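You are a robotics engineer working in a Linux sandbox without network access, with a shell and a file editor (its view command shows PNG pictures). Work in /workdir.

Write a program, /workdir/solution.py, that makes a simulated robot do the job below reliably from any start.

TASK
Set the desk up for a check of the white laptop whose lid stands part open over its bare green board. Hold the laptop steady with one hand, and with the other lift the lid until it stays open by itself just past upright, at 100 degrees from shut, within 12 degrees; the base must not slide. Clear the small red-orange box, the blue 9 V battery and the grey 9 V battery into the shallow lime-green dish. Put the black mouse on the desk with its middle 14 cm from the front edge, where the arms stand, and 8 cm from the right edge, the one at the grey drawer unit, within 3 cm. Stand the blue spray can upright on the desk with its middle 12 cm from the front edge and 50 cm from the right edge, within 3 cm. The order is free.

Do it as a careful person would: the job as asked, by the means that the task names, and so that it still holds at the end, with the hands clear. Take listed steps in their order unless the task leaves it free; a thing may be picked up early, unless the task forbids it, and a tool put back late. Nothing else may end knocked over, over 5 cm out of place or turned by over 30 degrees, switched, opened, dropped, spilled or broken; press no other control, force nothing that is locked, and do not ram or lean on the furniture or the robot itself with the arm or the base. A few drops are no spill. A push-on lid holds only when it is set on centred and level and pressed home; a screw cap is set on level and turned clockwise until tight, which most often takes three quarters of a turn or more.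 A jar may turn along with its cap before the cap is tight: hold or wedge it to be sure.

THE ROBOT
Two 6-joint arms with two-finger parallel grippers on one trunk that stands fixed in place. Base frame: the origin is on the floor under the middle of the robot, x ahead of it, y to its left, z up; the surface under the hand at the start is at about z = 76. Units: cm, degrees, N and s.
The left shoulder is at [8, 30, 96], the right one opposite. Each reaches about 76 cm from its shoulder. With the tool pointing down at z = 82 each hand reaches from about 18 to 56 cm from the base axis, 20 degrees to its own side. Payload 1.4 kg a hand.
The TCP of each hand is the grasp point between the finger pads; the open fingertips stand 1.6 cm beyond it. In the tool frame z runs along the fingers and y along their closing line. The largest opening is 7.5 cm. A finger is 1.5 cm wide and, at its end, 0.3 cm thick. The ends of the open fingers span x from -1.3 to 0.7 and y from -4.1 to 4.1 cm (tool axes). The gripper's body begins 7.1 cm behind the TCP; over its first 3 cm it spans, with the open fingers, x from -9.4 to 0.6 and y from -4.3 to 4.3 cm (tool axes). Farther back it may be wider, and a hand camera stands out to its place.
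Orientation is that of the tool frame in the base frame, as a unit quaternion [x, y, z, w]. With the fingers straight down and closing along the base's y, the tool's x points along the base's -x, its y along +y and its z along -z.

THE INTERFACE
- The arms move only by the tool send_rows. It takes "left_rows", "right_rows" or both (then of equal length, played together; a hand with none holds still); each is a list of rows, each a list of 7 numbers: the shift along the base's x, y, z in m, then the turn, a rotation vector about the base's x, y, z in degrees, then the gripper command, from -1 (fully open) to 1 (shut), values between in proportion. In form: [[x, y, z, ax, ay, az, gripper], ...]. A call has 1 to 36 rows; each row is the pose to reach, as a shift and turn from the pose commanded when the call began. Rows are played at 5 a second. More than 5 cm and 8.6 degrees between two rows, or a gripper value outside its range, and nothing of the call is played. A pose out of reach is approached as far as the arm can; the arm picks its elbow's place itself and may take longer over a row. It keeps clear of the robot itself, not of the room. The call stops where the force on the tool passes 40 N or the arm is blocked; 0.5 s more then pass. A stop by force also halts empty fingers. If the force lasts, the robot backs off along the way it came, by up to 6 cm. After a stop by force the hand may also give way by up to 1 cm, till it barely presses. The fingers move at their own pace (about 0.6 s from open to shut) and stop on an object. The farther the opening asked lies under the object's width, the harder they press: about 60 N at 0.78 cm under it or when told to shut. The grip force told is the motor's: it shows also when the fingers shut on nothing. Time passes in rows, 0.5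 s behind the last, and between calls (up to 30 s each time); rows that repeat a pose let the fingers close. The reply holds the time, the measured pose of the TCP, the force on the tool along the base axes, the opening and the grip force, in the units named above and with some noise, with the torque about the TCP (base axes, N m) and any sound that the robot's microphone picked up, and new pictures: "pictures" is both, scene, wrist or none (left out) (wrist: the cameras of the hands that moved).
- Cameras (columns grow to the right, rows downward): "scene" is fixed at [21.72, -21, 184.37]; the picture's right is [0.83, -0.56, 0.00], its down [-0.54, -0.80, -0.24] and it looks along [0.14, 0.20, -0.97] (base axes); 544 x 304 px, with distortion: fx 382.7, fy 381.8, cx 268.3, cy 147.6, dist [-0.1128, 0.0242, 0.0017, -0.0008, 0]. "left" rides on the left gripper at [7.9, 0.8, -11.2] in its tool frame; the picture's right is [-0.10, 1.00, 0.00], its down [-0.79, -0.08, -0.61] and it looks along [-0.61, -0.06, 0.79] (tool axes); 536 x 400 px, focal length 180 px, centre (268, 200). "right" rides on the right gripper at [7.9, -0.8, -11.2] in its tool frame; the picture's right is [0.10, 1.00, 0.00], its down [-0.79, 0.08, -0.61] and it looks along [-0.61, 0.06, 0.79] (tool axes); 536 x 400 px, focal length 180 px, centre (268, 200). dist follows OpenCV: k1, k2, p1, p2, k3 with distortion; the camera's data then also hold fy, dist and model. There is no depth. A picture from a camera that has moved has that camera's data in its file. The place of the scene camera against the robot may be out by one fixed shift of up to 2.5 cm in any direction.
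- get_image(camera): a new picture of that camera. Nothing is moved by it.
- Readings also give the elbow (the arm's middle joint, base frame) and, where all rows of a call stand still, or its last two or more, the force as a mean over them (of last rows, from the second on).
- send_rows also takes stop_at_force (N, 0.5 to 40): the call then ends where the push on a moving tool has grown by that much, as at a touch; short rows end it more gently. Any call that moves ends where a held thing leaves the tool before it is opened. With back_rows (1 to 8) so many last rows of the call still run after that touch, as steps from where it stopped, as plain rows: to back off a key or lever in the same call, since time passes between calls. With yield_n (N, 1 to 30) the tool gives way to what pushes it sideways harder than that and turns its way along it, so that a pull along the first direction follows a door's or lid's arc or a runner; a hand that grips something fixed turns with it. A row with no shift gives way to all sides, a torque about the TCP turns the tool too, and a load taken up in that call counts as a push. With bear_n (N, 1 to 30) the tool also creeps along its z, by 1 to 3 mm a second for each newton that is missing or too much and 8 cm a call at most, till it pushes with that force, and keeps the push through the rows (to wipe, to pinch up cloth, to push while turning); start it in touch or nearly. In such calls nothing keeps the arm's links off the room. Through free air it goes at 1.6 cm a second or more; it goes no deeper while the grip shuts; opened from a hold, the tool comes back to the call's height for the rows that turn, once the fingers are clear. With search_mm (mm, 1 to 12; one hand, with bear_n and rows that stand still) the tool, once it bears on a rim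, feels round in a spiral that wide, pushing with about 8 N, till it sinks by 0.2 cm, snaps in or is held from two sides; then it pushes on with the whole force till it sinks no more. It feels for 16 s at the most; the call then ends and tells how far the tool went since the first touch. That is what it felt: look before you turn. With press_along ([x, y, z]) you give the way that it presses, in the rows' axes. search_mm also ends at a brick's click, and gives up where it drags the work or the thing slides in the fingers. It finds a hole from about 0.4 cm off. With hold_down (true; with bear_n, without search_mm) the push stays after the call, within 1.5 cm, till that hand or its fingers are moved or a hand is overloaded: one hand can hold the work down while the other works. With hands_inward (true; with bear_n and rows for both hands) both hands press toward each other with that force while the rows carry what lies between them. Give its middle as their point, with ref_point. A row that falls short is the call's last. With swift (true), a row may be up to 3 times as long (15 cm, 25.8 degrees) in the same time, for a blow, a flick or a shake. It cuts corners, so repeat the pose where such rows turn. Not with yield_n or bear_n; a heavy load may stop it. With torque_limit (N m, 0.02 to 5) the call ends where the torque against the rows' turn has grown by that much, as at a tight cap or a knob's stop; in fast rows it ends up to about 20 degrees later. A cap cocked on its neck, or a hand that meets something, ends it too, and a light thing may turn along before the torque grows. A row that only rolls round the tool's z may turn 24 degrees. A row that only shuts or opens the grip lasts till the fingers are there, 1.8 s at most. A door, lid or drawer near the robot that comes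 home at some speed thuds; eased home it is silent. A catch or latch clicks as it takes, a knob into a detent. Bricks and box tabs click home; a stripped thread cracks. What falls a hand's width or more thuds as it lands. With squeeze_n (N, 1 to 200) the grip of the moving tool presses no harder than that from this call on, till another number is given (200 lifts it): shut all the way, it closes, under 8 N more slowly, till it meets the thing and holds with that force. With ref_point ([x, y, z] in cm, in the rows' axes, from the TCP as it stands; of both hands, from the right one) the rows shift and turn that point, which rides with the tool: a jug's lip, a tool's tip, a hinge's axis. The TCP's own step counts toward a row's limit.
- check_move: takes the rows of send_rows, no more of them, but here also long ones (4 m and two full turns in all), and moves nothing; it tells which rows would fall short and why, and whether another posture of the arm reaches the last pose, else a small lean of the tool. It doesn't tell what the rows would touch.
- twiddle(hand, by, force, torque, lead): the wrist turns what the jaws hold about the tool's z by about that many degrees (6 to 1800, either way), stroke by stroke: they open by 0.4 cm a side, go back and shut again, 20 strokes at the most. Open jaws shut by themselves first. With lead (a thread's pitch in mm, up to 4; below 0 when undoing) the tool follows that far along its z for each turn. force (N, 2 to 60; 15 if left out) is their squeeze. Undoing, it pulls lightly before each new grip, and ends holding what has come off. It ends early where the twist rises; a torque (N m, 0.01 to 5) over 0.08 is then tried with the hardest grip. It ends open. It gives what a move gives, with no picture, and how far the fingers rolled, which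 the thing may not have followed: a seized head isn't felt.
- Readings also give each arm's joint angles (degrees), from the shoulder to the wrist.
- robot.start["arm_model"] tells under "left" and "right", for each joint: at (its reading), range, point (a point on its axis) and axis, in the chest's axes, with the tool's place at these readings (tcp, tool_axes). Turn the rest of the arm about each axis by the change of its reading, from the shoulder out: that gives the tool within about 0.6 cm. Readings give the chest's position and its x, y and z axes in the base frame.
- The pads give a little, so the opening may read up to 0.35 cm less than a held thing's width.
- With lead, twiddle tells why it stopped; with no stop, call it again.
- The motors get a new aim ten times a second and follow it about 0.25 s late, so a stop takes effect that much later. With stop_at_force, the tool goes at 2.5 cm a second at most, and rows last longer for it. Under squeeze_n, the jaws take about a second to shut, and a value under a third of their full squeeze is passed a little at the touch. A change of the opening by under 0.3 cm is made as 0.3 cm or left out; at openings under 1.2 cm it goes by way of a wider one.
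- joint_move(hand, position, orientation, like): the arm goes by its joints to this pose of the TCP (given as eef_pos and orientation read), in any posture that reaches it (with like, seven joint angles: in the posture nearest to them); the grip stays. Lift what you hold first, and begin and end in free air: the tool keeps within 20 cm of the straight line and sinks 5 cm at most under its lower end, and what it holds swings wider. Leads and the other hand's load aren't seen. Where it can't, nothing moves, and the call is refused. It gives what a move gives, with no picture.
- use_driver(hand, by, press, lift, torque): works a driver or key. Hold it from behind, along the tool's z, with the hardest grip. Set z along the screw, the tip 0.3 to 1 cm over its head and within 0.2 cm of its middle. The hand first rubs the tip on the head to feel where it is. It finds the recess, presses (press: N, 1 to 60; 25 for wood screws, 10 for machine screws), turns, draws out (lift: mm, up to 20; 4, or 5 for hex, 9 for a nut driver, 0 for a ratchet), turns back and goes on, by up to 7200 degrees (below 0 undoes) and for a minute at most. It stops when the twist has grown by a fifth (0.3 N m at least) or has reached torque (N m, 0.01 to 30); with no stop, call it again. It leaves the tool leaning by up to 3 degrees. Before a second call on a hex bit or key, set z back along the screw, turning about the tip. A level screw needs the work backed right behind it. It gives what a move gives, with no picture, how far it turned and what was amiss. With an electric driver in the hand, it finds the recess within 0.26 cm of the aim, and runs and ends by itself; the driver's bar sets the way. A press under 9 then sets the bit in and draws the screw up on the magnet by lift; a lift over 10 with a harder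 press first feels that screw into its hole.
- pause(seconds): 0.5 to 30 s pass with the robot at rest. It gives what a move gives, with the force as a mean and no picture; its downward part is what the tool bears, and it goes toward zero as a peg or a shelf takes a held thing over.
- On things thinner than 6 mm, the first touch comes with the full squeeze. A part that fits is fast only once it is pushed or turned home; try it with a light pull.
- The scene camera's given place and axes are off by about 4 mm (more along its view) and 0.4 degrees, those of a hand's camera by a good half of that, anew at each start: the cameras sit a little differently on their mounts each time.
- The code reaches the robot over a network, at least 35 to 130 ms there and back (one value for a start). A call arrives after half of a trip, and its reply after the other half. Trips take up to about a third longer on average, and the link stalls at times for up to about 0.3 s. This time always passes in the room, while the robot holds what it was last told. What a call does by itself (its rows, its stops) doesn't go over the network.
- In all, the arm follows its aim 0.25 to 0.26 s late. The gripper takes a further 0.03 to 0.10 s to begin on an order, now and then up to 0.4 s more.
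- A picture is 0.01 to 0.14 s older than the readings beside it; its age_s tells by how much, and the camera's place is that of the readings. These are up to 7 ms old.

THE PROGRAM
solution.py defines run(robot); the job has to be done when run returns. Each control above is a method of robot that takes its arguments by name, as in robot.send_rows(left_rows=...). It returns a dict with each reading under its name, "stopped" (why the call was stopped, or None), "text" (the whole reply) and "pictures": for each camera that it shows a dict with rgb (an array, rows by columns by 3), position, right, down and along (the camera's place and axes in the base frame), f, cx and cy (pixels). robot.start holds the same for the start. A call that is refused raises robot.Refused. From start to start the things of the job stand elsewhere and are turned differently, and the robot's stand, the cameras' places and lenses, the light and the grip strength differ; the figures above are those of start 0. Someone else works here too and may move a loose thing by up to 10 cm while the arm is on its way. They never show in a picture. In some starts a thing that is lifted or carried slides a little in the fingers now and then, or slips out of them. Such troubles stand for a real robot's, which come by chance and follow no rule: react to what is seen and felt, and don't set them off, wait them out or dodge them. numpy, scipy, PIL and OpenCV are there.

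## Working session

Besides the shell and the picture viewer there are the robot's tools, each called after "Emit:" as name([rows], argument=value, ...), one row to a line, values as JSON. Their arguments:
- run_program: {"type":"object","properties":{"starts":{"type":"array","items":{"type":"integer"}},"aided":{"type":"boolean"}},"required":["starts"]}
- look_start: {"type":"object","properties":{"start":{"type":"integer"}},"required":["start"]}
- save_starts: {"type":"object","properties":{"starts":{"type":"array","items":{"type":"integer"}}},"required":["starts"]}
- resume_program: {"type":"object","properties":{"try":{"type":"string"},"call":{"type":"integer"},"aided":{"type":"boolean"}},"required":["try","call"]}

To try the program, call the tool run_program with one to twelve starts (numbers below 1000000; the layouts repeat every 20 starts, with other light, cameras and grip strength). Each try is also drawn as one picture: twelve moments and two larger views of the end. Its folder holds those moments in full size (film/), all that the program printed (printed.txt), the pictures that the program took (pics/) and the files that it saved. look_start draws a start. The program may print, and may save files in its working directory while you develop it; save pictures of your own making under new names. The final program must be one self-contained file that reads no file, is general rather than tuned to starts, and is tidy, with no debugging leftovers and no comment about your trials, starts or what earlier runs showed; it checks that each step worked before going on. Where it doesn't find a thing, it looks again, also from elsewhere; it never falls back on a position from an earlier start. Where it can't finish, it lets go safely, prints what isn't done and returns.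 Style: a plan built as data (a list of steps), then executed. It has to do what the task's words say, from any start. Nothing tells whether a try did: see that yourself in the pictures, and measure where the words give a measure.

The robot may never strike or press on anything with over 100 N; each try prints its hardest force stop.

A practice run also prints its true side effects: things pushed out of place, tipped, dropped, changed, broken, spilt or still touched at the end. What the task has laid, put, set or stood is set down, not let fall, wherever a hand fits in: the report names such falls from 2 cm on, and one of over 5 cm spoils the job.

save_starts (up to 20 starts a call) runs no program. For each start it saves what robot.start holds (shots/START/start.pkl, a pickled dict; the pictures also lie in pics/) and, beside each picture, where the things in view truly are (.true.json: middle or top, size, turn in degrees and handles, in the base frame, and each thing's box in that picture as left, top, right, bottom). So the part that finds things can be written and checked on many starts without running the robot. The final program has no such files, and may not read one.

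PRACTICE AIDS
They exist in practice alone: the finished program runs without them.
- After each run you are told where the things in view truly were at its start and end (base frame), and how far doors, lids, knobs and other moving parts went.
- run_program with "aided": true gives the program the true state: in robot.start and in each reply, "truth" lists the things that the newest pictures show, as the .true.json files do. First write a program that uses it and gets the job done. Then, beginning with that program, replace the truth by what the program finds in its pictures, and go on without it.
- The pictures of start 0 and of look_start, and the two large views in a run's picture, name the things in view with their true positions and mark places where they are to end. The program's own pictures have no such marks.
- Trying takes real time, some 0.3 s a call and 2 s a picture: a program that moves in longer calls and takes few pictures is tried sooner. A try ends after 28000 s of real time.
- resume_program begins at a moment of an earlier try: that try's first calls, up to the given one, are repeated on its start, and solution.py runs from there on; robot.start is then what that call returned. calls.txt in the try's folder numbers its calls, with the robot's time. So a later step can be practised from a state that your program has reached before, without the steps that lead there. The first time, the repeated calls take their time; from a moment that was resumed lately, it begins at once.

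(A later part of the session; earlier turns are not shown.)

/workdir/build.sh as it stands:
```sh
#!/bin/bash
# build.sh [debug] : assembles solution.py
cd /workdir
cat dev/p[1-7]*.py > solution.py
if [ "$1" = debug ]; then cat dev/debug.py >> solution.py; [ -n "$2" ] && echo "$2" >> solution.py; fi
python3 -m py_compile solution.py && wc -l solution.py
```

Emit:
run_program(starts=[53,55], aided=true)

```text
start 53: the program ran to its end; ended at 80 s after 39 calls; force stops 0; side effects: none; picture: runs/029_start53/film.png
truly, at the start (base frame, cm): opened laptop middle [56.7, -14.3, 76.9], turned -100.0 degrees; laptop lid middle [61.1, -15.1, 85.7], turned to 55.0 degrees (shut 0.0, open 130.0); wireless mouse middle [23.5, -18.5, 77.5], turned 168.0 degrees; bare desk edge top [32.5, 36.0, 76.0], turned -90.0 degrees; small orange box middle [30.9, 15.5, 77.2], turned -104.0 degrees; green parts dish middle [33.2, 1.7, 76.9], turned 125.0 degrees; 9 V battery middle [45.6, 14.6, 78.4], turned -55.0 degrees; 9 V battery middle [38.2, -11.8, 78.4], turned 56.0 degrees; contact cleaner can middle [47.3, 21.7, 81.3], turned -162.0 degrees; spray button middle [48.3, 22.5, 87.7], slid to -0.0 (shut 0.0, open 0.2); touchpad bracket middle [59.8, 40.2, 76.2], turned -94.0 degrees; old toothbrush middle [61.0, 20.7, 77.3], turned 37.0 degrees; keyboard ribbon middle [66.8, 26.5, 77.2], its own corners [[61.8, 27.8, 76.5], [61.8, 25.4, 76.9], [71.8, 25.1, 77.0], [72.0, 27.5, 77.0]], 100% lying open; laptop fan middle [54.9, -4.8, 77.2], turned to 0.0 degrees (shut 0.0, open 360.0); woven work mat middle [72.3, 25.0, 76.1], turned -92.0 degrees; laptop top case middle [73.3, 27.9, 76.8], turned -93.0 degrees
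truly, at the end (base frame, cm): opened laptop middle [57.0, -14.2, 76.9], turned -99.0 degrees; laptop lid middle [67.2, -15.8, 87.1], turned to 94.6 degrees (shut 0.0, open 130.0); wireless mouse middle [23.5, -18.5, 77.5], turned 168.0 degrees; bare desk edge top [32.5, 36.0, 76.0], turned -90.0 degrees; small orange box middle [30.9, 15.5, 77.2], turned -104.0 degrees; green parts dish middle [33.2, 1.7, 76.9], turned 125.0 degrees; 9 V battery middle [45.6, 14.6, 78.4], turned -55.0 degrees; 9 V battery middle [38.2, -11.8, 78.4], turned 56.0 degrees; contact cleaner can middle [47.3, 21.7, 81.3], turned -162.0 degrees; spray button middle [48.3, 22.5, 87.7], slid to -0.0 (shut 0.0, open 0.2); touchpad bracket middle [59.8, 40.2, 76.2], turned -94.0 degrees; old toothbrush middle [61.0, 20.7, 77.3], turned 37.0 degrees; keyboard ribbon middle [66.8, 26.5, 77.2], its own corners [[61.8, 27.8, 76.5], [61.8, 25.4, 76.9], [71.8, 25.1, 77.0], [72.0, 27.5, 77.0]], 100% lying open; laptop fan middle [54.9, -4.8, 77.2], turned to -0.0 degrees (shut 0.0, open 360.0)
truly, parts that move: laptop lid turns from 0 (shut) to 130 (open) degrees: 55 at the start, 54.8 to 94.6 on the way, 94.6 at the end; spray button slides from 0 (shut) to 2 (open) mm: -0 at the start, -0 to -0 on the way, -0 at the end; laptop fan turns from 0 (shut) to 360 (open) degrees: 0 at the start, 0 to 0 on the way, -0 at the end; tape roll turns from 0 (shut) to 360 (open) degrees: -0 at the start, -0 to -0 on the way, -0 at the end
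END r 22.1 a 30 [-1.6 -1.1  2. ] H [49.62 -9.17 77.74] [-3.1  1.3  3.2]
END r 16.3 a 43 [-3.  -1.9  1.7] H [49.62 -9.17 77.74] [-3.6  2.8  2.5]
END r 15.5 a 55 [-3.1  0.4 -3.1] H [49.63 -9.17 77.73] [-3.6  3.   3.3]
END r 15.3 a 61 [-5.1 -0.6 -1. ] H [49.67 -9.22 77.77] [-2.9  2.5  2.7]
END r 14.5 a 65 [-7.  -0.2 -0.4] H [49.8  -9.3  77.78] [-2.   2.   2.6]
END r 15.0 a 67 [-5.9  0.1 -1.2] H [49.83 -9.32 77.79] [-1.9  2.9  3.5]
END r 16.9 a 79 [-8.2 -0.7  0. ] H [49.84 -9.32 77.79] [-3.2  2.7  3.1]
END r 17.0 a 79 [ 2.3  0.1 -1. ] H [49.84 -9.32 77.79] [-2.6  2.8  3.2]
END r 16.8 a 83 [-6.7 -1.3  2.1] H [49.84 -9.31 77.78] [-2.8  2.   2.4]
END r 16.7 a 89 [-6.7  0.3  1.8] H [49.84 -9.32 77.78] [-2.9  1.2  3.2]
END r 16.7 a 92 [-7.  -0.1  2.5] H [49.85 -9.31 77.78] [-1.8  2.5  2.4]
END r 17.1 a 69 [ 4.4  1.3 -2. ] H [49.84 -9.32 77.77] [-2.4  1.5  3.1]
END [ 39 t= 80.2] real 95s

start 55: the program ran to its end; ended at 80 s after 39 calls; force stops 0; side effects: none; picture: runs/029_start55/film.png
truly, at the start (base frame, cm): opened laptop middle [56.7, -14.3, 76.9], turned -100.0 degrees; laptop lid middle [61.1, -15.1, 85.7], turned to 55.0 degrees (shut 0.0, open 130.0); wireless mouse middle [23.6, -10.1, 77.5], turned 9.0 degrees; bare desk edge top [32.5, 36.0, 76.0], turned -90.0 degrees; small orange box middle [42.4, 12.3, 77.2], turned 53.0 degrees; green parts dish middle [31.4, 0.7, 76.9], turned 178.0 degrees; 9 V battery middle [50.1, 4.6, 78.4], turned 39.0 degrees; 9 V battery middle [41.5, -16.2, 78.4], turned -32.0 degrees; contact cleaner can middle [49.1, 17.7, 81.3], turned 63.0 degrees; spray button middle [48.9, 16.5, 87.7], slid to -0.0 (shut 0.0, open 0.2); old toothbrush middle [61.0, 20.7, 77.3], turned 37.0 degrees; touchpad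 bracket middle [59.8, 40.2, 76.2], turned -94.0 degrees; keyboard ribbon middle [66.8, 26.5, 77.2], its own corners [[61.8, 27.8, 76.5], [61.8, 25.4, 76.9], [71.8, 25.1, 77.0], [72.0, 27.5, 77.0]], 100% lying open; laptop fan middle [54.9, -4.8, 77.2], turned to 0.0 degrees (shut 0.0, open 360.0); woven work mat middle [72.3, 25.0, 76.1], turned -92.0 degrees; laptop top case middle [73.3, 27.9, 76.8], turned -93.0 degrees
truly, at the end (base frame, cm): opened laptop middle [56.8, -14.3, 76.9], turned -100.0 degrees; laptop lid middle [67.7, -16.1, 87.0], turned to 99.3 degrees (shut 0.0, open 130.0); wireless mouse middle [23.6, -10.1, 77.5], turned 9.0 degrees; bare desk edge top [32.5, 36.0, 76.0], turned -90.0 degrees; small orange box middle [42.4, 12.3, 77.2], turned 53.0 degrees; green parts dish middle [31.4, 0.7, 76.9], turned 178.0 degrees; 9 V battery middle [50.1, 4.6, 78.4], turned 39.0 degrees; 9 V battery middle [41.5, -16.2, 78.4], turned -32.0 degrees; contact cleaner can middle [49.1, 17.7, 81.3], turned 63.0 degrees; spray button middle [48.9, 16.5, 87.7], slid to -0.0 (shut 0.0, open 0.2); touchpad bracket middle [59.8, 40.2, 76.2], turned -94.0 degrees; old toothbrush middle [61.0, 20.7, 77.3], turned 37.0 degrees; keyboard ribbon middle [66.8, 26.5, 77.2], its own corners [[61.8, 27.8, 76.5], [61.8, 25.4, 76.9], [71.8, 25.1, 77.0], [72.0, 27.5, 77.0]], 100% lying open
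truly, parts that move: laptop lid turns from 0 (shut) to 130 (open) degrees: 55 at the start, 54.8 to 99.3 on the way, 99.3 at the end; spray button slides from 0 (shut) to 2 (open) mm: -0 at the start, -0 to -0 on the way, -0 at the end; laptop fan turns from 0 (shut) to 360 (open) degrees: 0 at the start, 0 to 0 on the way, 0 at the end; tape roll turns from 0 (shut) to 360 (open) degrees: -0 at the start, -0 to -0 on the way, -0 at the end
END r 21.5 a 31 [-2.  -0.8  4. ] H [ 49.28 -10.4   78.85] [-4.8  5.7  1.2]
END r 16.2 a 43 [-3.3 -1.1  2.1] H [ 49.28 -10.4   78.85] [-5.1  4.6  0.8]
END r 15.5 a 54 [-3.5  0.1 -3.2] H [ 49.34 -10.42  78.89] [-4.4  3.2  1.2]
END r 15.4 a 62 [-6.6 -0.5  0.3] H [ 49.35 -10.43  78.9 ] [-4.3  3.2  1.3]
END r 15.0 a 65 [-7.7  0.3  0. ] H [ 49.36 -10.44  78.9 ] [-3.8  4.9  0.9]
END r 15.6 a 69 [-5.1  1.3 -1.7] H [ 49.36 -10.44  78.9 ] [-3.3  3.1  0.9]
END r 16.1 a 77 [-6.2  0.8  0.1] H [ 49.36 -10.44  78.9 ] [-4.   2.7  0.7]
END r 16.1 a 82 [-7.4  1.5  0. ] H [ 49.37 -10.44  78.9 ] [-3.6  2.6  0.8]
END r 16.0 a 89 [-7.9  1.4  0.5] H [ 49.37 -10.44  78.9 ] [-4.3  3.2  0.9]
END r 16.3 a 95 [-7.7 -0.2  0. ] H [ 49.37 -10.44  78.91] [-4.1  2.5  1.3]
END r 18.1 a 77 [ 3.6  0.6 -1.2] H [ 49.37 -10.43  78.9 ] [-4.2  3.5  1. ]
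END [ 39 t= 80.2] real 94s
```

```bash
cd /workdir; ./build.sh; awk 'length>100' solution.py | head; grep -n -i "debug\|SPY\|truth" solution.py | head; cp solution.py tmp/solution_v030.py; rm -rf tmp/dev_v030; cp -r dev tmp/dev_v030; diff tmp/solution_v023.py solution.py
```

```text
1793 solution.py
255:    """One arm: what is read of it, how far that is from the truth, and what it holds."""
1218a1219,1220
> # Pitched farther than this, the hand's camera sees little of the desk to steer by.
> FLATTEST_VIEW = 40
1326c1328,1329
<                   - 0.03 * np.abs(poses[:, 4] - 5) - 0.3 * (width - min(way[0] for way in ways)))
---
>                   - 0.03 * np.abs(poses[:, 4] - 5) - 2 * (poses[:, 4] > FLATTEST_VIEW)
>                   - 0.3 * (width - min(way[0] for way in ways)))
1590a1594,1595
>         """Round a low thing the fingertips may touch the ground, so they rise before spreading."""
>         low = np.ptp(arm.load().heights()) < 3.5
1591a1597,1599
>         if low:
>             self.drive.set_jaws(arm, min(arm.held_width + 1.2, opening))
>             self.drive.follow(arm, [raised(arm.pose(), 1)], 0.5)
1641c1649,1651
<                 self.drive.move(arm, arc[reached:end], 0.7, within=1.0)
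---
>                 # Short strides keep the soft arm from sagging down the lid and losing leverage.
>                 for stride in np.array_split(arc[reached:end], np.ceil((end - reached) / 3)):
>                     self.drive.move(arm, stride, 0.7, within=1.0)
```

Emit:
run_program(starts=[62,63,64,65,66,67,68,69,70,71])

```text
start 62: the program ran to its end; ended at 306 s after 198 calls; force stops 0; side effects: none; picture: runs/030_start62/film.png
truly, at the start (base frame, cm): opened laptop middle [61.7, -9.3, 76.9], turned -100.0 degrees; laptop lid middle [66.1, -10.1, 85.7], turned to 55.0 degrees (shut 0.0, open 130.0); wireless mouse middle [30.6, -15.6, 77.5], turned -48.0 degrees; bare desk edge top [37.5, 41.0, 76.0], turned -90.0 degrees; small orange box middle [40.0, 29.1, 77.2], turned -51.0 degrees; green parts dish middle [35.2, 4.3, 76.9], turned -79.0 degrees; 9 V battery middle [43.8, 22.9, 78.4], turned 178.0 degrees; 9 V battery middle [37.7, -14.3, 78.4], turned 98.0 degrees; contact cleaner can middle [53.1, 22.9, 81.3], turned -105.0 degrees; spray button middle [53.0, 24.1, 87.7], slid to -0.0 (shut 0.0, open 0.2); old toothbrush middle [66.0, 25.7, 77.3], turned 37.0 degrees; touchpad bracket middle [64.8, 45.2, 76.2], turned -94.0 degrees; keyboard ribbon middle [71.8, 31.5, 77.2], its own corners [[66.8, 32.8, 76.5], [66.8, 30.4, 76.9], [76.8, 30.1, 77.0], [77.0, 32.5, 77.0]], 100% lying open; laptop fan middle [59.9, 0.2, 77.2], turned to 0.0 degrees (shut 0.0, open 360.0); woven work mat middle [77.3, 30.0, 76.1], turned -92.0 degrees; red precision screwdriver middle [74.1, 17.9, 76.9], turned 86.0 degrees
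truly, at the end (base frame, cm): opened laptop middle [61.7, -9.3, 76.9], turned -100.0 degrees; laptop lid middle [72.5, -11.3, 87.0], turned to 98.8 degrees (shut 0.0, open 130.0); wireless mouse middle [39.2, -20.9, 77.5], turned -49.0 degrees; bare desk edge top [37.5, 41.0, 76.0], turned -90.0 degrees; small orange box middle [34.7, 7.9, 77.6], turned -84.0 degrees; green parts dish middle [35.2, 4.3, 76.9], turned -79.0 degrees; 9 V battery middle [35.8, 0.0, 78.8], turned 101.0 degrees; 9 V battery middle [35.2, 4.4, 78.8], turned 170.0 degrees; contact cleaner can middle [36.8, 20.9, 81.3], turned -110.0 degrees; spray button middle [36.9, 22.1, 87.7], slid to -0.0 (shut 0.0, open 0.2); old toothbrush middle [66.0, 25.7, 77.3], turned 37.0 degrees; touchpad bracket middle [64.8, 45.2, 76.2], turned -94.0 degrees
truly, parts that move: laptop lid turns from 0 (shut) to 130 (open) degrees: 55 at the start, 54.8 to 98.8 on the way, 98.8 at the end; spray button slides from 0 (shut) to 2 (open) mm: -0 at the start, -0 to -0 on the way, -0 at the end; laptop fan turns from 0 (shut) to 360 (open) degrees: 0 at the start, 0 to 0 on the way, -0 at the end; tape roll turns from 0 (shut) to 360 (open) degrees: -0 at the start, -0 to -0 on the way, -0 at the end
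Step: put the red-orange box into the dish
Step: put the blue battery into the dish
Step: put the grey battery into the dish
Step: stand the mouse 14 cm from the front edge and 8 cm from the right edge
Step: stand the spray can 12 cm from the front edge and 50 cm from the right edge
Step: hold the laptop and lift its lid to 100 degrees
Done: put the red-orange box into the dish
Done: put the blue battery into the dish
Done: put the grey battery into the dish
Done: stand the mouse 14 cm from the front edge and 8 cm from the right edge
Done: stand the spray can 12 cm from the front edge and 50 cm from the right edge
Done: hold the laptop and lift its lid to 100 degrees

start 63: the program ran to its end; ended at 324 s after 186 calls; force stops 0; side effects: none; picture: runs/030_start63/film.png
truly, at the start (base frame, cm): opened laptop middle [51.7, -14.3, 76.9], turned -100.0 degrees; laptop lid middle [56.1, -15.1, 85.7], turned to 55.0 degrees (shut 0.0, open 130.0); wireless mouse middle [19.0, -11.7, 77.5], turned -73.0 degrees; bare desk edge top [27.5, 36.0, 76.0], turned -90.0 degrees; small orange box middle [35.2, 14.2, 77.2], turned -50.0 degrees; green parts dish middle [22.5, 3.3, 76.9], turned -168.0 degrees; 9 V battery middle [33.8, 4.5, 78.4], turned 165.0 degrees; 9 V battery middle [29.6, -6.6, 78.4], turned 13.0 degrees; contact cleaner can middle [41.9, 22.0, 81.3], turned 122.0 degrees; spray button middle [42.9, 21.2, 87.7], slid to -0.0 (shut 0.0, open 0.2); old toothbrush middle [56.0, 20.7, 77.3], turned 37.0 degrees; touchpad bracket middle [54.8, 40.2, 76.2], turned -94.0 degrees; keyboard ribbon middle [61.8, 26.5, 77.2], its own corners [[56.8, 27.8, 76.5], [56.8, 25.4, 76.9], [66.8, 25.1, 77.0], [67.0, 27.5, 77.0]], 100%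 lying open; woven work mat middle [67.3, 25.0, 76.1], turned -92.0 degrees; laptop top case middle [68.3, 27.9, 76.8], turned -93.0 degrees; laptop fan middle [49.9, -4.8, 77.2], turned to 0.0 degrees (shut 0.0, open 360.0)
truly, at the end (base frame, cm): opened laptop middle [51.6, -14.2, 76.9], turned -100.0 degrees; laptop lid middle [62.6, -16.3, 87.0], turned to 99.9 degrees (shut 0.0, open 130.0); wireless mouse middle [29.8, -26.3, 77.5], turned -74.0 degrees; bare desk edge top [27.5, 36.0, 76.0], turned -90.0 degrees; small orange box middle [26.4, 4.4, 77.6], turned 3.0 degrees; green parts dish middle [22.5, 3.3, 76.9], turned -168.0 degrees; 9 V battery middle [19.5, 2.7, 78.8], turned 180.0 degrees; 9 V battery middle [23.1, 3.4, 78.8], turned 86.0 degrees; contact cleaner can middle [27.3, 15.9, 81.3], turned 101.0 degrees; spray button middle [27.9, 14.8, 87.7], slid to -0.0 (shut 0.0, open 0.2); touchpad bracket middle [54.8, 40.2, 76.2], turned -94.0 degrees; old toothbrush middle [56.0, 20.7, 77.3], turned 37.0 degrees; keyboard ribbon middle [61.8, 26.5, 77.2], its own corners [[56.8, 27.8, 76.5], [56.8, 25.4, 76.9], [66.8, 25.1, 77.0], [67.0, 27.5, 77.0]], 100% lying open; laptop fan middle [49.9, -4.7, 77.2], turned to 0.0 degrees (shut 0.0, open 360.0); laptop top case middle [68.3, 27.9, 76.8], turned -93.0 degrees; woven work mat middle [67.3, 25.0, 76.1], turned -92.0 degrees
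truly, parts that move: laptop lid turns from 0 (shut) to 130 (open) degrees: 55 at the start, 54.8 to 99.9 on the way, 99.9 at the end; spray button slides from 0 (shut) to 2 (open) mm: -0 at the start, -0 to -0 on the way, -0 at the end; laptop fan turns from 0 (shut) to 360 (open) degrees: 0 at the start, 0 to 0 on the way, 0 at the end; tape roll turns from 0 (shut) to 360 (open) degrees: -0 at the start, -0 to -0 on the way, -0 at the end
Step: put the red-orange box into the dish
Step: put the blue battery into the dish
Step: put the grey battery into the dish
Step: stand the spray can 12 cm from the front edge and 50 cm from the right edge
Step: stand the mouse 14 cm from the front edge and 8 cm from the right edge
Step: hold the laptop and lift its lid to 100 degrees
Done: put the red-orange box into the dish
Done: put the blue battery into the dish
Done: put the grey battery into the dish
Done: stand the mouse 14 cm from the front edge and 8 cm from the right edge
Done: stand the spray can 12 cm from the front edge and 50 cm from the right edge
Done: hold the laptop and lift its lid to 100 degrees

start 64: the program ran to its end; ended at 318 s after 198 calls; force stops 0; side effects: none; picture: runs/030_start64/film.png
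truly, at the start (base frame, cm): opened laptop middle [56.7, -14.3, 76.9], turned -100.0 degrees; laptop lid middle [61.1, -15.1, 85.7], turned to 55.0 degrees (shut 0.0, open 130.0); wireless mouse middle [23.3, -20.9, 77.5], turned -127.0 degrees; bare desk edge top [32.5, 36.0, 76.0], turned -90.0 degrees; small orange box middle [30.3, 8.9, 77.2], turned -32.0 degrees; green parts dish middle [33.7, -5.7, 76.9], turned 8.0 degrees; 9 V battery middle [47.1, 9.4, 78.4], turned 44.0 degrees; 9 V battery middle [39.6, -19.1, 78.4], turned 97.0 degrees; contact cleaner can middle [47.8, 21.9, 81.3], turned -8.0 degrees; spray button middle [46.6, 21.7, 87.7], slid to -0.0 (shut 0.0, open 0.2); old toothbrush middle [61.0, 20.7, 77.3], turned 37.0 degrees; touchpad bracket middle [59.8, 40.2, 76.2], turned -94.0 degrees; keyboard ribbon middle [66.8, 26.5, 77.2], its own corners [[61.8, 27.8, 76.5], [61.8, 25.4, 76.9], [71.8, 25.1, 77.0], [72.0, 27.5, 77.0]], 100% lying open; laptop fan middle [54.9, -4.8, 77.2], turned to 0.0 degrees (shut 0.0, open 360.0); woven work mat middle [72.3, 25.0, 76.1], turned -92.0 degrees; laptop top case middle [73.3, 27.9, 76.8], turned -93.0 degrees
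truly, at the end (base frame, cm): opened laptop middle [56.6, -14.2, 76.9], turned -100.0 degrees; laptop lid middle [67.3, -16.2, 87.1], turned to 97.6 degrees (shut 0.0, open 130.0); wireless mouse middle [34.5, -26.1, 77.5], turned -127.0 degrees; bare desk edge top [32.5, 36.0, 76.0], turned -90.0 degrees; small orange box middle [37.5, -5.5, 77.6], turned 10.0 degrees; green parts dish middle [33.7, -5.7, 76.9], turned 8.0 degrees; 9 V battery middle [30.2, -6.1, 78.8], turned 15.0 degrees; 9 V battery middle [33.5, -5.2, 78.8], turned 5.0 degrees; contact cleaner can middle [32.8, 15.3, 81.3], turned -5.0 degrees; spray button middle [31.6, 15.0, 87.7], slid to -0.0 (shut 0.0, open 0.2); touchpad bracket middle [59.8, 40.2, 76.2], turned -94.0 degrees; old toothbrush middle [61.0, 20.7, 77.3], turned 37.0 degrees; keyboard ribbon middle [66.8, 26.5, 77.2], its own corners [[61.8, 27.8, 76.5], [61.8, 25.4, 76.9], [71.8, 25.1, 77.0], [72.0, 27.5, 77.0]], 100% lying open
truly, parts that move: laptop lid turns from 0 (shut) to 130 (open) degrees: 55 at the start, 54.8 to 97.6 on the way, 97.6 at the end; spray button slides from 0 (shut) to 2 (open) mm: -0 at the start, -0 to -0 on the way, -0 at the end; laptop fan turns from 0 (shut) to 360 (open) degrees: 0 at the start, 0 to 0 on the way, 0 at the end; tape roll turns from 0 (shut) to 360 (open) degrees: -0 at the start, -0 to -0 on the way, -0 at the end
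Step: put the red-orange box into the dish
Step: put the blue battery into the dish
Step: put the grey battery into the dish
Step: stand the mouse 14 cm from the front edge and 8 cm from the right edge
Step: stand the spray can 12 cm from the front edge and 50 cm from the right edge
Step: hold the laptop and lift its lid to 100 degrees
Done: put the red-orange box into the dish
Done: put the blue battery into the dish
Done: put the grey battery into the dish
Done: stand the mouse 14 cm from the front edge and 8 cm from the right edge
Done: stand the spray can 12 cm from the front edge and 50 cm from the right edge
Done: hold the laptop and lift its lid to 100 degrees

start 65: the program ran to its end; ended at 294 s after 184 calls; force stops 0; side effects: none; picture: runs/030_start65/film.png
truly, at the start (base frame, cm): opened laptop middle [51.7, -14.3, 76.9], turned -100.0 degrees; laptop lid middle [56.1, -15.1, 85.7], turned to 55.0 degrees (shut 0.0, open 130.0); wireless mouse middle [25.4, -18.5, 77.5], turned 167.0 degrees; bare desk edge top [27.5, 36.0, 76.0], turned -90.0 degrees; small orange box middle [33.4, -0.3, 77.2], turned 42.0 degrees; green parts dish middle [21.4, -4.1, 76.9], turned -68.0 degrees; 9 V battery middle [35.3, 20.7, 78.4], turned -161.0 degrees; 9 V battery middle [32.9, -17.5, 78.4], turned 149.0 degrees; contact cleaner can middle [43.0, 16.9, 81.3], turned -104.0 degrees; spray button middle [42.9, 18.1, 87.7], slid to -0.0 (shut 0.0, open 0.2); old toothbrush middle [56.0, 20.7, 77.3], turned 37.0 degrees; touchpad bracket middle [54.8, 40.2, 76.2], turned -94.0 degrees; keyboard ribbon middle [61.8, 26.5, 77.2], its own corners [[56.8, 27.8, 76.5], [56.8, 25.4, 76.9], [66.8, 25.1, 77.0], [67.0, 27.5, 77.0]],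 100% lying open; woven work mat middle [67.3, 25.0, 76.1], turned -92.0 degrees; laptop top case middle [68.3, 27.9, 76.8], turned -93.0 degrees; red precision screwdriver middle [64.1, 12.9, 76.9], turned 86.0 degrees
truly, at the end (base frame, cm): opened laptop middle [51.7, -14.3, 76.9], turned -100.0 degrees; laptop lid middle [62.2, -16.2, 87.1], turned to 96.7 degrees (shut 0.0, open 130.0); wireless mouse middle [29.7, -26.2, 77.5], turned 167.0 degrees; bare desk edge top [27.5, 36.0, 76.0], turned -90.0 degrees; small orange box middle [22.5, -7.0, 77.6], turned 30.0 degrees; green parts dish middle [21.4, -4.1, 76.9], turned -68.0 degrees; 9 V battery middle [19.5, -1.1, 78.8], turned 112.0 degrees; 9 V battery middle [23.1, -2.6, 78.8], turned 119.0 degrees; contact cleaner can middle [27.9, 14.7, 81.3], turned -110.0 degrees; spray button middle [28.0, 16.0, 87.7], slid to -0.0 (shut 0.0, open 0.2); touchpad bracket middle [54.8, 40.2, 76.2], turned -94.0 degrees; old toothbrush middle [56.0, 20.7, 77.3], turned 37.0 degrees; keyboard ribbon middle [61.8, 26.5, 77.2], its own corners [[56.8, 27.8, 76.5], [56.8, 25.4, 76.9], [66.8, 25.1, 77.0], [67.0, 27.5, 77.0]], 100% lying open; laptop fan middle [49.9, -4.8, 77.2], turned to -0.0 degrees (shut 0.0, open 360.0); laptop top case middle [68.3, 27.9, 76.8], turned -93.0 degrees; woven work mat middle [67.3, 25.0, 76.1], turned -92.0 degrees
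truly, parts that move: laptop lid turns from 0 (shut) to 130 (open) degrees: 55 at the start, 54.8 to 96.7 on the way, 96.7 at the end; spray button slides from 0 (shut) to 2 (open) mm: -0 at the start, -0 to -0 on the way, -0 at the end; laptop fan turns from 0 (shut) to 360 (open) degrees: 0 at the start, 0 to 0 on the way, -0 at the end; tape roll turns from 0 (shut) to 360 (open) degrees: -0 at the start, -0 to -0 on the way, -0 at the end
Step: put the red-orange box into the dish
Step: put the blue battery into the dish
Step: put the grey battery into the dish
Step: stand the mouse 14 cm from the front edge and 8 cm from the right edge
Step: stand the spray can 12 cm from the front edge and 50 cm from the right edge
Step: hold the laptop and lift its lid to 100 degrees
Done: put the red-orange box into the dish
Done: put the blue battery into the dish
Done: put the grey battery into the dish
Done: stand the mouse 14 cm from the front edge and 8 cm from the right edge
Done: stand the spray can 12 cm from the front edge and 50 cm from the right edge
Done: hold the laptop and lift its lid to 100 degrees

start 66: the program ran to its end; ended at 343 s after 210 calls; force stops 0; side effects: none; picture: runs/030_start66/film.png
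truly, at the start (base frame, cm): opened laptop middle [61.7, -9.3, 76.9], turned -100.0 degrees; laptop lid middle [66.1, -10.1, 85.7], turned to 55.0 degrees (shut 0.0, open 130.0); wireless mouse middle [27.5, -10.3, 77.5], turned -7.0 degrees; bare desk edge top [37.5, 41.0, 76.0], turned -90.0 degrees; small orange box middle [46.3, 26.2, 77.2], turned -177.0 degrees; green parts dish middle [33.5, 6.4, 76.9], turned -119.0 degrees; 9 V battery middle [53.7, 11.3, 78.4], turned 9.0 degrees; 9 V battery middle [41.2, -9.6, 78.4], turned -101.0 degrees; contact cleaner can middle [52.6, 27.7, 81.3], turned 174.0 degrees; spray button middle [53.8, 28.0, 87.7], slid to -0.0 (shut 0.0, open 0.2); old toothbrush middle [66.0, 25.7, 77.3], turned 37.0 degrees; touchpad bracket middle [64.8, 45.2, 76.2], turned -94.0 degrees; keyboard ribbon middle [71.8, 31.5, 77.2], its own corners [[66.8, 32.8, 76.5], [66.8, 30.4, 76.9], [76.8, 30.1, 77.0], [77.0, 32.5, 77.0]], 100% lying open; laptop fan middle [59.9, 0.2, 77.2], turned to 0.0 degrees (shut 0.0, open 360.0); woven work mat middle [77.3, 30.0, 76.1], turned -92.0 degrees; red precision screwdriver middle [74.1, 17.9, 76.9], turned 86.0 degrees
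truly, at the end (base frame, cm): opened laptop middle [61.6, -9.2, 76.9], turned -100.0 degrees; laptop lid middle [72.2, -11.2, 87.1], turned to 97.4 degrees (shut 0.0, open 130.0); wireless mouse middle [39.1, -20.7, 77.5], turned -4.0 degrees; bare desk edge top [37.5, 41.0, 76.0], turned -90.0 degrees; small orange box middle [33.7, 6.7, 77.6], turned 61.0 degrees; green parts dish middle [33.5, 6.4, 76.9], turned -119.0 degrees; 9 V battery middle [35.4, 9.8, 78.8], turned 60.0 degrees; 9 V battery middle [32.0, 3.5, 78.8], turned -116.0 degrees; contact cleaner can middle [37.6, 21.0, 81.3], turned 177.0 degrees; spray button middle [38.8, 21.4, 87.7], slid to -0.0 (shut 0.0, open 0.2); touchpad bracket middle [64.8, 45.2, 76.2], turned -94.0 degrees; old toothbrush middle [66.0, 25.7, 77.3], turned 37.0 degrees
truly, parts that move: laptop lid turns from 0 (shut) to 130 (open) degrees: 55 at the start, 54.8 to 97.4 on the way, 97.4 at the end; spray button slides from 0 (shut) to 2 (open) mm: -0 at the start, -0 to -0 on the way, -0 at the end; laptop fan turns from 0 (shut) to 360 (open) degrees: 0 at the start, 0 to 0 on the way, -0 at the end; tape roll turns from 0 (shut) to 360 (open) degrees: -0 at the start, -0 to -0 on the way, -0 at the end
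Step: put the blue battery into the dish
Step: put the grey battery into the dish
Step: stand the mouse 14 cm from the front edge and 8 cm from the right edge
Step: put the red-orange box into the dish
Step: stand the spray can 12 cm from the front edge and 50 cm from the right edge
Step: hold the laptop and lift its lid to 100 degrees
Done: put the red-orange box into the dish
Done: put the blue battery into the dish
Done: put the grey battery into the dish
Done: stand the mouse 14 cm from the front edge and 8 cm from the right edge
Done: stand the spray can 12 cm from the front edge and 50 cm from the right edge
Done: hold the laptop and lift its lid to 100 degrees

start 67: the program ran to its end; ended at 337 s after 202 calls; force stops 0; side effects: none; picture: runs/030_start67/film.png
truly, at the start (base frame, cm): opened laptop middle [51.7, -14.3, 76.9], turned -100.0 degrees; laptop lid middle [56.1, -15.1, 85.7], turned to 55.0 degrees (shut 0.0, open 130.0); wireless mouse middle [22.9, -20.9, 77.5], turned -169.0 degrees; small orange box middle [35.1, 18.8, 77.2], turned -12.0 degrees; green parts dish middle [27.6, -5.5, 76.9], turned -164.0 degrees; 9 V battery middle [34.5, 5.8, 78.4], turned 111.0 degrees; 9 V battery middle [36.4, -22.3, 78.4], turned -5.0 degrees; contact cleaner can middle [44.6, 16.5, 81.3], turned -155.0 degrees; spray button middle [45.5, 17.4, 87.7], slid to -0.0 (shut 0.0, open 0.2); old toothbrush middle [56.0, 20.7, 77.3], turned 37.0 degrees; touchpad bracket middle [54.8, 40.2, 76.2], turned -94.0 degrees; keyboard ribbon middle [61.8, 26.5, 77.2], its own corners [[56.8, 27.8, 76.5], [56.8, 25.4, 76.9], [66.8, 25.1, 77.0], [67.0, 27.5, 77.0]], 100% lying open; woven work mat middle [67.3, 25.0, 76.1], turned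 -92.0 degrees; laptop top case middle [68.3, 27.9, 76.8], turned -93.0 degrees; red precision screwdriver middle [64.1, 12.9, 76.9], turned 86.0 degrees; laptop fan middle [49.9, -4.8, 77.2], turned to 0.0 degrees (shut 0.0, open 360.0)
truly, at the end (base frame, cm): opened laptop middle [52.1, -14.3, 76.9], turned -99.0 degrees; laptop lid middle [62.6, -16.0, 87.1], turned to 96.8 degrees (shut 0.0, open 130.0); wireless mouse middle [29.2, -26.0, 77.5], turned -170.0 degrees; small orange box middle [30.5, -4.5, 77.6], turned -56.0 degrees; green parts dish middle [27.6, -5.5, 76.9], turned -163.0 degrees; 9 V battery middle [24.4, -6.7, 78.8], turned -170.0 degrees; 9 V battery middle [26.3, -3.6, 78.8], turned 10.0 degrees; contact cleaner can middle [27.3, 15.4, 81.3], turned -134.0 degrees; spray button middle [27.8, 16.6, 87.7], slid to -0.0 (shut 0.0, open 0.2); touchpad bracket middle [54.8, 40.2, 76.2], turned -94.0 degrees; old toothbrush middle [56.0, 20.7, 77.3], turned 37.0 degrees; keyboard ribbon middle [61.8, 26.5, 77.2], its own corners [[56.8, 27.8, 76.5], [56.8, 25.4, 76.9], [66.8, 25.1, 77.0], [67.0, 27.5, 77.0]], 100% lying open; laptop fan middle [50.1, -4.8, 77.2], turned to 0.2 degrees (shut 0.0, open 360.0); woven work mat middle [67.3, 25.0, 76.1], turned -92.0 degrees; laptop top case middle [68.3, 27.9, 76.8], turned -93.0 degrees; dead cell bin middle [71.0, -54.0, 100.2], turned -90.0 degrees
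truly, parts that move: laptop lid turns from 0 (shut) to 130 (open) degrees: 55 at the start, 54 to 96.8 on the way, 96.8 at the end; spray button slides from 0 (shut) to 2 (open) mm: -0 at the start, -0 to -0 on the way, -0 at the end; laptop fan turns from 0 (shut) to 360 (open) degrees: 0 at the start, 0 to 0.2 on the way, 0.2 at the end; tape roll turns from 0 (shut) to 360 (open) degrees: -0 at the start, -0 to -0 on the way, -0 at the end
Step: put the red-orange box into the dish
Step: put the blue battery into the dish
Step: put the grey battery into the dish
Step: stand the mouse 14 cm from the front edge and 8 cm from the right edge
Step: stand the spray can 12 cm from the front edge and 50 cm from the right edge
Step: hold the laptop and lift its lid to 100 degrees
Done: put the red-orange box into the dish
Done: put the blue battery into the dish
Done: put the grey battery into the dish
Done: stand the mouse 14 cm from the front edge and 8 cm from the right edge
Done: stand the spray can 12 cm from the front edge and 50 cm from the right edge
Done: hold the laptop and lift its lid to 100 degrees

start 68: the program ran to its end; ended at 309 s after 189 calls; force stops 0; side effects: none; picture: runs/030_start68/film.png
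truly, at the start (base frame, cm): opened laptop middle [61.7, -9.3, 76.9], turned -100.0 degrees; laptop lid middle [66.1, -10.1, 85.7], turned to 55.0 degrees (shut 0.0, open 130.0); wireless mouse middle [29.6, -16.7, 77.5], turned -47.0 degrees; bare desk edge top [37.5, 41.0, 76.0], turned -90.0 degrees; small orange box middle [42.7, 8.7, 77.2], turned -128.0 degrees; green parts dish middle [30.8, 4.1, 76.9], turned 174.0 degrees; 9 V battery middle [45.2, 16.1, 78.4], turned 5.0 degrees; 9 V battery middle [35.0, -6.4, 78.4], turned 110.0 degrees; contact cleaner can middle [54.1, 26.6, 81.3], turned -94.0 degrees; spray button middle [53.8, 27.8, 87.7], slid to -0.0 (shut 0.0, open 0.2); old toothbrush middle [66.0, 25.7, 77.3], turned 37.0 degrees; touchpad bracket middle [64.8, 45.2, 76.2], turned -94.0 degrees; keyboard ribbon middle [71.8, 31.5, 77.2], its own corners [[66.8, 32.8, 76.5], [66.8, 30.4, 76.9], [76.8, 30.1, 77.0], [77.0, 32.5, 77.0]], 100% lying open; laptop fan middle [59.9, 0.2, 77.2], turned to 0.0 degrees (shut 0.0, open 360.0); woven work mat middle [77.3, 30.0, 76.1], turned -92.0 degrees; red precision screwdriver middle [74.1, 17.9, 76.9], turned 86.0 degrees
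truly, at the end (base frame, cm): opened laptop middle [61.6, -9.2, 76.9], turned -100.0 degrees; laptop lid middle [72.4, -11.2, 87.0], turned to 98.5 degrees (shut 0.0, open 130.0); wireless mouse middle [38.9, -20.8, 77.5], turned -47.0 degrees; bare desk edge top [37.5, 41.0, 76.0], turned -90.0 degrees; small orange box middle [34.6, 3.8, 77.6], turned 171.0 degrees; green parts dish middle [30.8, 4.1, 76.9], turned 175.0 degrees; 9 V battery middle [27.7, 5.9, 78.8], turned 5.0 degrees; 9 V battery middle [31.3, 4.5, 78.8], turned 171.0 degrees; contact cleaner can middle [37.5, 21.4, 81.3], turned -94.0 degrees; spray button middle [37.1, 22.6, 87.7], slid to -0.0 (shut 0.0, open 0.2); old toothbrush middle [66.0, 25.7, 77.3], turned 37.0 degrees; touchpad bracket middle [64.8, 45.2, 76.2], turned -94.0 degrees
truly, parts that move: laptop lid turns from 0 (shut) to 130 (open) degrees: 55 at the start, 54.8 to 98.5 on the way, 98.5 at the end; spray button slides from 0 (shut) to 2 (open) mm: -0 at the start, -0 to -0 on the way, -0 at the end; laptop fan turns from 0 (shut) to 360 (open) degrees: 0 at the start, 0 to 0 on the way, -0 at the end; tape roll turns from 0 (shut) to 360 (open) degrees: -0 at the start, -0 to -0 on the way, -0 at the end
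Step: put the red-orange box into the dish
Step: put the blue battery into the dish
Step: put the grey battery into the dish
Step: stand the mouse 14 cm from the front edge and 8 cm from the right edge
Step: stand the spray can 12 cm from the front edge and 50 cm from the right edge
Step: hold the laptop and lift its lid to 100 degrees
Done: put the red-orange box into the dish
Done: put the blue battery into the dish
Done: put the grey battery into the dish
Done: stand the mouse 14 cm from the front edge and 8 cm from the right edge
Done: stand the spray can 12 cm from the front edge and 50 cm from the right edge
Done: hold the laptop and lift its lid to 100 degrees

start 69: the program ran to its end; ended at 347 s after 218 calls; force stops 0; side effects: none; picture: runs/030_start69/film.png
truly, at the start (base frame, cm): opened laptop middle [56.7, -14.3, 76.9], turned -100.0 degrees; laptop lid middle [61.1, -15.1, 85.7], turned to 55.0 degrees (shut 0.0, open 130.0); wireless mouse middle [29.0, -17.0, 77.5], turned -90.0 degrees; bare desk edge top [32.5, 36.0, 76.0], turned -90.0 degrees; small orange box middle [43.0, 14.5, 77.2], turned 102.0 degrees; green parts dish middle [27.5, -6.4, 76.9], turned 7.0 degrees; 9 V battery middle [45.6, 4.1, 78.4], turned -22.0 degrees; 9 V battery middle [37.6, -19.8, 78.4], turned -69.0 degrees; contact cleaner can middle [49.3, 23.7, 81.3], turned -106.0 degrees; spray button middle [49.2, 24.9, 87.7], slid to -0.0 (shut 0.0, open 0.2); touchpad bracket middle [59.8, 40.2, 76.2], turned -94.0 degrees; old toothbrush middle [61.0, 20.7, 77.3], turned 37.0 degrees; keyboard ribbon middle [66.8, 26.5, 77.2], its own corners [[61.8, 27.8, 76.5], [61.8, 25.4, 76.9], [71.8, 25.1, 77.0], [72.0, 27.5, 77.0]], 100%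 lying open; laptop fan middle [54.9, -4.8, 77.2], turned to 0.0 degrees (shut 0.0, open 360.0); woven work mat middle [72.3, 25.0, 76.1], turned -92.0 degrees; laptop top case middle [73.3, 27.9, 76.8], turned -93.0 degrees
truly, at the end (base frame, cm): opened laptop middle [56.6, -14.2, 76.9], turned -100.0 degrees; laptop lid middle [67.3, -16.2, 87.1], turned to 97.5 degrees (shut 0.0, open 130.0); wireless mouse middle [33.9, -25.9, 77.5], turned -90.0 degrees; bare desk edge top [32.5, 36.0, 76.0], turned -90.0 degrees; small orange box middle [31.1, -6.1, 77.6], turned -167.0 degrees; green parts dish middle [27.5, -6.4, 76.9], turned 7.0 degrees; 9 V battery middle [23.4, -6.6, 78.8], turned -154.0 degrees; 9 V battery middle [27.7, -6.6, 78.8], turned -66.0 degrees; contact cleaner can middle [31.8, 15.8, 81.3], turned -110.0 degrees; spray button middle [31.8, 17.0, 87.7], slid to -0.0 (shut 0.0, open 0.2); touchpad bracket middle [59.8, 40.2, 76.2], turned -94.0 degrees; old toothbrush middle [61.0, 20.7, 77.3], turned 37.0 degrees; laptop fan middle [54.9, -4.7, 77.2], turned to -0.0 degrees (shut 0.0, open 360.0)
truly, parts that move: laptop lid turns from 0 (shut) to 130 (open) degrees: 55 at the start, 54.8 to 97.5 on the way, 97.5 at the end; spray button slides from 0 (shut) to 2 (open) mm: -0 at the start, -0 to -0 on the way, -0 at the end; laptop fan turns from 0 (shut) to 360 (open) degrees: 0 at the start, 0 to 0 on the way, -0 at the end; tape roll turns from 0 (shut) to 360 (open) degrees: -0 at the start, -0 to -0 on the way, -0 at the end
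Step: put the red-orange box into the dish
Step: put the blue battery into the dish
Step: put the grey battery into the dish
Step: stand the mouse 14 cm from the front edge and 8 cm from the right edge
Step: stand the spray can 12 cm from the front edge and 50 cm from the right edge
Step: hold the laptop and lift its lid to 100 degrees
Done: put the red-orange box into the dish
Done: put the blue battery into the dish
Done: put the grey battery into the dish
Done: stand the mouse 14 cm from the front edge and 8 cm from the right edge
Done: stand the spray can 12 cm from the front edge and 50 cm from the right edge
Done: hold the laptop and lift its lid to 100 degrees

start 70: the program ran to its end; ended at 323 s after 196 calls; force stops 0; side effects: none; picture: runs/030_start70/film.png
truly, at the start (base frame, cm): opened laptop middle [56.7, -14.3, 76.9], turned -100.0 degrees; laptop lid middle [61.1, -15.1, 85.7], turned to 55.0 degrees (shut 0.0, open 130.0); wireless mouse middle [26.5, -23.1, 77.5], turned 148.0 degrees; bare desk edge top [32.5, 36.0, 76.0], turned -90.0 degrees; small orange box middle [30.3, 9.9, 77.2], turned -124.0 degrees; green parts dish middle [29.6, -3.4, 76.9], turned 51.0 degrees; 9 V battery middle [42.4, 16.3, 78.4], turned 65.0 degrees; 9 V battery middle [40.3, -17.6, 78.4], turned 27.0 degrees; contact cleaner can middle [48.1, 20.8, 81.3], turned 19.0 degrees; spray button middle [47.1, 20.0, 87.7], slid to -0.0 (shut 0.0, open 0.2); touchpad bracket middle [59.8, 40.2, 76.2], turned -94.0 degrees; old toothbrush middle [61.0, 20.7, 77.3], turned 37.0 degrees; keyboard ribbon middle [66.8, 26.5, 77.2], its own corners [[61.8, 27.8, 76.5], [61.8, 25.4, 76.9], [71.8, 25.1, 77.0], [72.0, 27.5, 77.0]], 100%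 lying open; laptop fan middle [54.9, -4.8, 77.2], turned to 0.0 degrees (shut 0.0, open 360.0); woven work mat middle [72.3, 25.0, 76.1], turned -92.0 degrees; laptop top case middle [73.3, 27.9, 76.8], turned -93.0 degrees
truly, at the end (base frame, cm): opened laptop middle [56.7, -14.3, 76.9], turned -100.0 degrees; laptop lid middle [67.2, -16.2, 87.1], turned to 97.1 degrees (shut 0.0, open 130.0); wireless mouse middle [34.3, -26.4, 77.5], turned 148.0 degrees; bare desk edge top [32.5, 36.0, 76.0], turned -90.0 degrees; small orange box middle [27.4, -6.7, 77.6], turned -126.0 degrees; green parts dish middle [29.6, -3.4, 76.9], turned 51.0 degrees; 9 V battery middle [29.5, -3.6, 78.8], turned -13.0 degrees; 9 V battery middle [32.3, -0.3, 78.8], turned 56.0 degrees; contact cleaner can middle [31.9, 15.7, 81.3], turned 26.0 degrees; spray button middle [31.0, 14.8, 87.7], slid to -0.0 (shut 0.0, open 0.2); touchpad bracket middle [59.8, 40.2, 76.2], turned -94.0 degrees; old toothbrush middle [61.0, 20.7, 77.3], turned 37.0 degrees; keyboard ribbon middle [66.8, 26.5, 77.2], its own corners [[61.8, 27.8, 76.5], [61.8, 25.4, 76.9], [71.8, 25.1, 77.0], [72.0, 27.5, 77.0]], 100% lying open
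truly, parts that move: laptop lid turns from 0 (shut) to 130 (open) degrees: 55 at the start, 54.8 to 97.1 on the way, 97.1 at the end; spray button slides from 0 (shut) to 2 (open) mm: -0 at the start, -0 to -0 on the way, -0 at the end; laptop fan turns from 0 (shut) to 360 (open) degrees: 0 at the start, 0 to 0 on the way, -0 at the end; tape roll turns from 0 (shut) to 360 (open) degrees: -0 at the start, -0 to -0 on the way, -0 at the end
Step: put the red-orange box into the dish
Step: put the grey battery into the dish
Step: stand the mouse 14 cm from the front edge and 8 cm from the right edge
Step: stand the spray can 12 cm from the front edge and 50 cm from the right edge
Step: put the blue battery into the dish
Step: hold the laptop and lift its lid to 100 degrees
Done: put the red-orange box into the dish
Done: put the blue battery into the dish
Done: put the grey battery into the dish
Done: stand the mouse 14 cm from the front edge and 8 cm from the right edge
Done: stand the spray can 12 cm from the front edge and 50 cm from the right edge
Done: hold the laptop and lift its lid to 100 degrees

start 71: the program ran to its end; ended at 358 s after 226 calls; force stops 0; side effects: none; picture: runs/030_start71/film.png
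truly, at the start (base frame, cm): opened laptop middle [56.7, -9.3, 76.9], turned -100.0 degrees; laptop lid middle [61.1, -10.1, 85.7], turned to 55.0 degrees (shut 0.0, open 130.0); wireless mouse middle [23.4, -19.5, 77.5], turned -145.0 degrees; bare desk edge top [32.5, 41.0, 76.0], turned -90.0 degrees; small orange box middle [44.1, 17.4, 77.2], turned -162.0 degrees; green parts dish middle [34.3, 0.2, 76.9], turned 76.0 degrees; 9 V battery middle [35.8, 12.1, 78.4], turned -83.0 degrees; 9 V battery middle [35.6, -11.3, 78.4], turned 43.0 degrees; contact cleaner can middle [48.5, 26.1, 81.3], turned -11.0 degrees; spray button middle [47.3, 25.9, 87.7], slid to -0.0 (shut 0.0, open 0.2); old toothbrush middle [61.0, 25.7, 77.3], turned 37.0 degrees; touchpad bracket middle [59.8, 45.2, 76.2], turned -94.0 degrees; keyboard ribbon middle [66.8, 31.5, 77.2], its own corners [[61.8, 32.8, 76.5], [61.8, 30.4, 76.9], [71.8, 30.1, 77.0], [72.0, 32.5, 77.0]], 100% lying open; woven work mat middle [72.3, 30.0, 76.1], turned -92.0 degrees; laptop top case middle [73.3, 32.9, 76.8], turned -93.0 degrees; laptop fan middle [54.9, 0.2, 77.2], turned to 0.0 degrees (shut 0.0, open 360.0)
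truly, at the end (base frame, cm): opened laptop middle [56.7, -9.2, 76.9], turned -100.0 degrees; laptop lid middle [67.7, -11.3, 87.0], turned to 100.3 degrees (shut 0.0, open 130.0); wireless mouse middle [34.2, -21.0, 77.5], turned -143.0 degrees; bare desk edge top [32.5, 41.0, 76.0], turned -90.0 degrees; small orange box middle [33.6, -3.9, 77.6], turned -100.0 degrees; green parts dish middle [34.3, 0.2, 76.9], turned 76.0 degrees; 9 V battery middle [35.5, 3.6, 78.8], turned -100.0 degrees; 9 V battery middle [31.9, 0.3, 78.8], turned 75.0 degrees; contact cleaner can middle [31.7, 21.8, 81.3], turned -14.0 degrees; spray button middle [30.5, 21.7, 87.7], slid to -0.0 (shut 0.0, open 0.2); old toothbrush middle [61.0, 25.7, 77.3], turned 37.0 degrees; touchpad bracket middle [59.8, 45.2, 76.2], turned -94.0 degrees; keyboard ribbon middle [66.8, 31.5, 77.2], its own corners [[61.8, 32.8, 76.5], [61.8, 30.4, 76.9], [71.8, 30.1, 77.0], [72.0, 32.5, 77.0]], 100% lying open
truly, parts that move: laptop lid turns from 0 (shut) to 130 (open) degrees: 55 at the start, 54.8 to 100.3 on the way, 100.3 at the end; spray button slides from 0 (shut) to 2 (open) mm: -0 at the start, -0 to -0 on the way, -0 at the end; laptop fan turns from 0 (shut) to 360 (open) degrees: 0 at the start, 0 to 0 on the way, 0 at the end; top grey unit drawer slides from 0 (shut) to 365 (open) mm: 0 at the start, 0 to 0 on the way, 0 at the end; tape roll turns from 0 (shut) to 360 (open) degrees: -0 at the start, -0 to -0 on the way, -0 at the end
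Step: put the red-orange box into the dish
Step: put the blue battery into the dish
Step: put the grey battery into the dish
Step: stand the mouse 14 cm from the front edge and 8 cm from the right edge
Trouble: the mouse has slipped out of the fingers
Step: stand the mouse 14 cm from the front edge and 8 cm from the right edge
Step: stand the spray can 12 cm from the front edge and 50 cm from the right edge
Step: hold the laptop and lift its lid to 100 degrees
Done: put the red-orange box into the dish
Done: put the blue battery into the dish
Done: put the grey battery into the dish
Done: stand the mouse 14 cm from the front edge and 8 cm from the right edge
Done: stand the spray can 12 cm from the front edge and 50 cm from the right edge
Done: hold the laptop and lift its lid to 100 degrees
```

```bash
cd /workdir; tail -44 runs/030_start67/calls.txt | tr '\n' ';'; echo; ls runs/030_start67/pics | grep png | tail -14 | tr '\n' ' '; ls runs/030_start67/film
```

```text
159 256.2 s get_image;160 257.5 s send_rows;161 258.8 s send_rows;162 260.6 s send_rows;163 263.8 s send_rows;164 268.5 s send_rows;165 268.6 s get_image;166 268.6 s get_image;167 268.7 s get_image;168 275.8 s send_rows;169 281.1 s send_rows;170 287.7 s send_rows;171 287.7 s get_image;172 290.0 s send_rows;173 290.0 s get_image;174 291.4 s send_rows;175 292.7 s send_rows;176 295.1 s send_rows;177 299.4 s send_rows;178 301.4 s send_rows;179 303.5 s send_rows;180 305.1 s send_rows;181 306.2 s send_rows;182 308.0 s send_rows;183 309.6 s send_rows;184 310.9 s send_rows;185 312.1 s send_rows;186 313.2 s send_rows;187 313.3 s get_image;188 314.5 s send_rows;189 315.6 s send_rows;190 315.7 s get_image;191 317.7 s send_rows;192 318.6 s send_rows;193 319.6 s send_rows;194 320.6 s send_rows;195 321.5 s send_rows;196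 323.1 s send_rows;197 327.7 s send_rows;198 330.0 s send_rows;199 336.6 s send_rows;200 336.7 s get_image;201 336.7 s get_image;202 336.8 s get_image;
181_left.png 183_left.png 185_left.png 187_left.png 194_scene.png 195_left.png 196_right.png 201_left.png 203_left.png 218_scene.png 221_scene.png 232_scene.png 233_left.png 234_right.png 00_0s.png
01_28s.png
02_52s.png
03_75s.png
04_98s.png
05_121s.png
06_157s.png
07_190s.png
08_225s.png
09_269s.png
10_313s.png
11_337s.png
```

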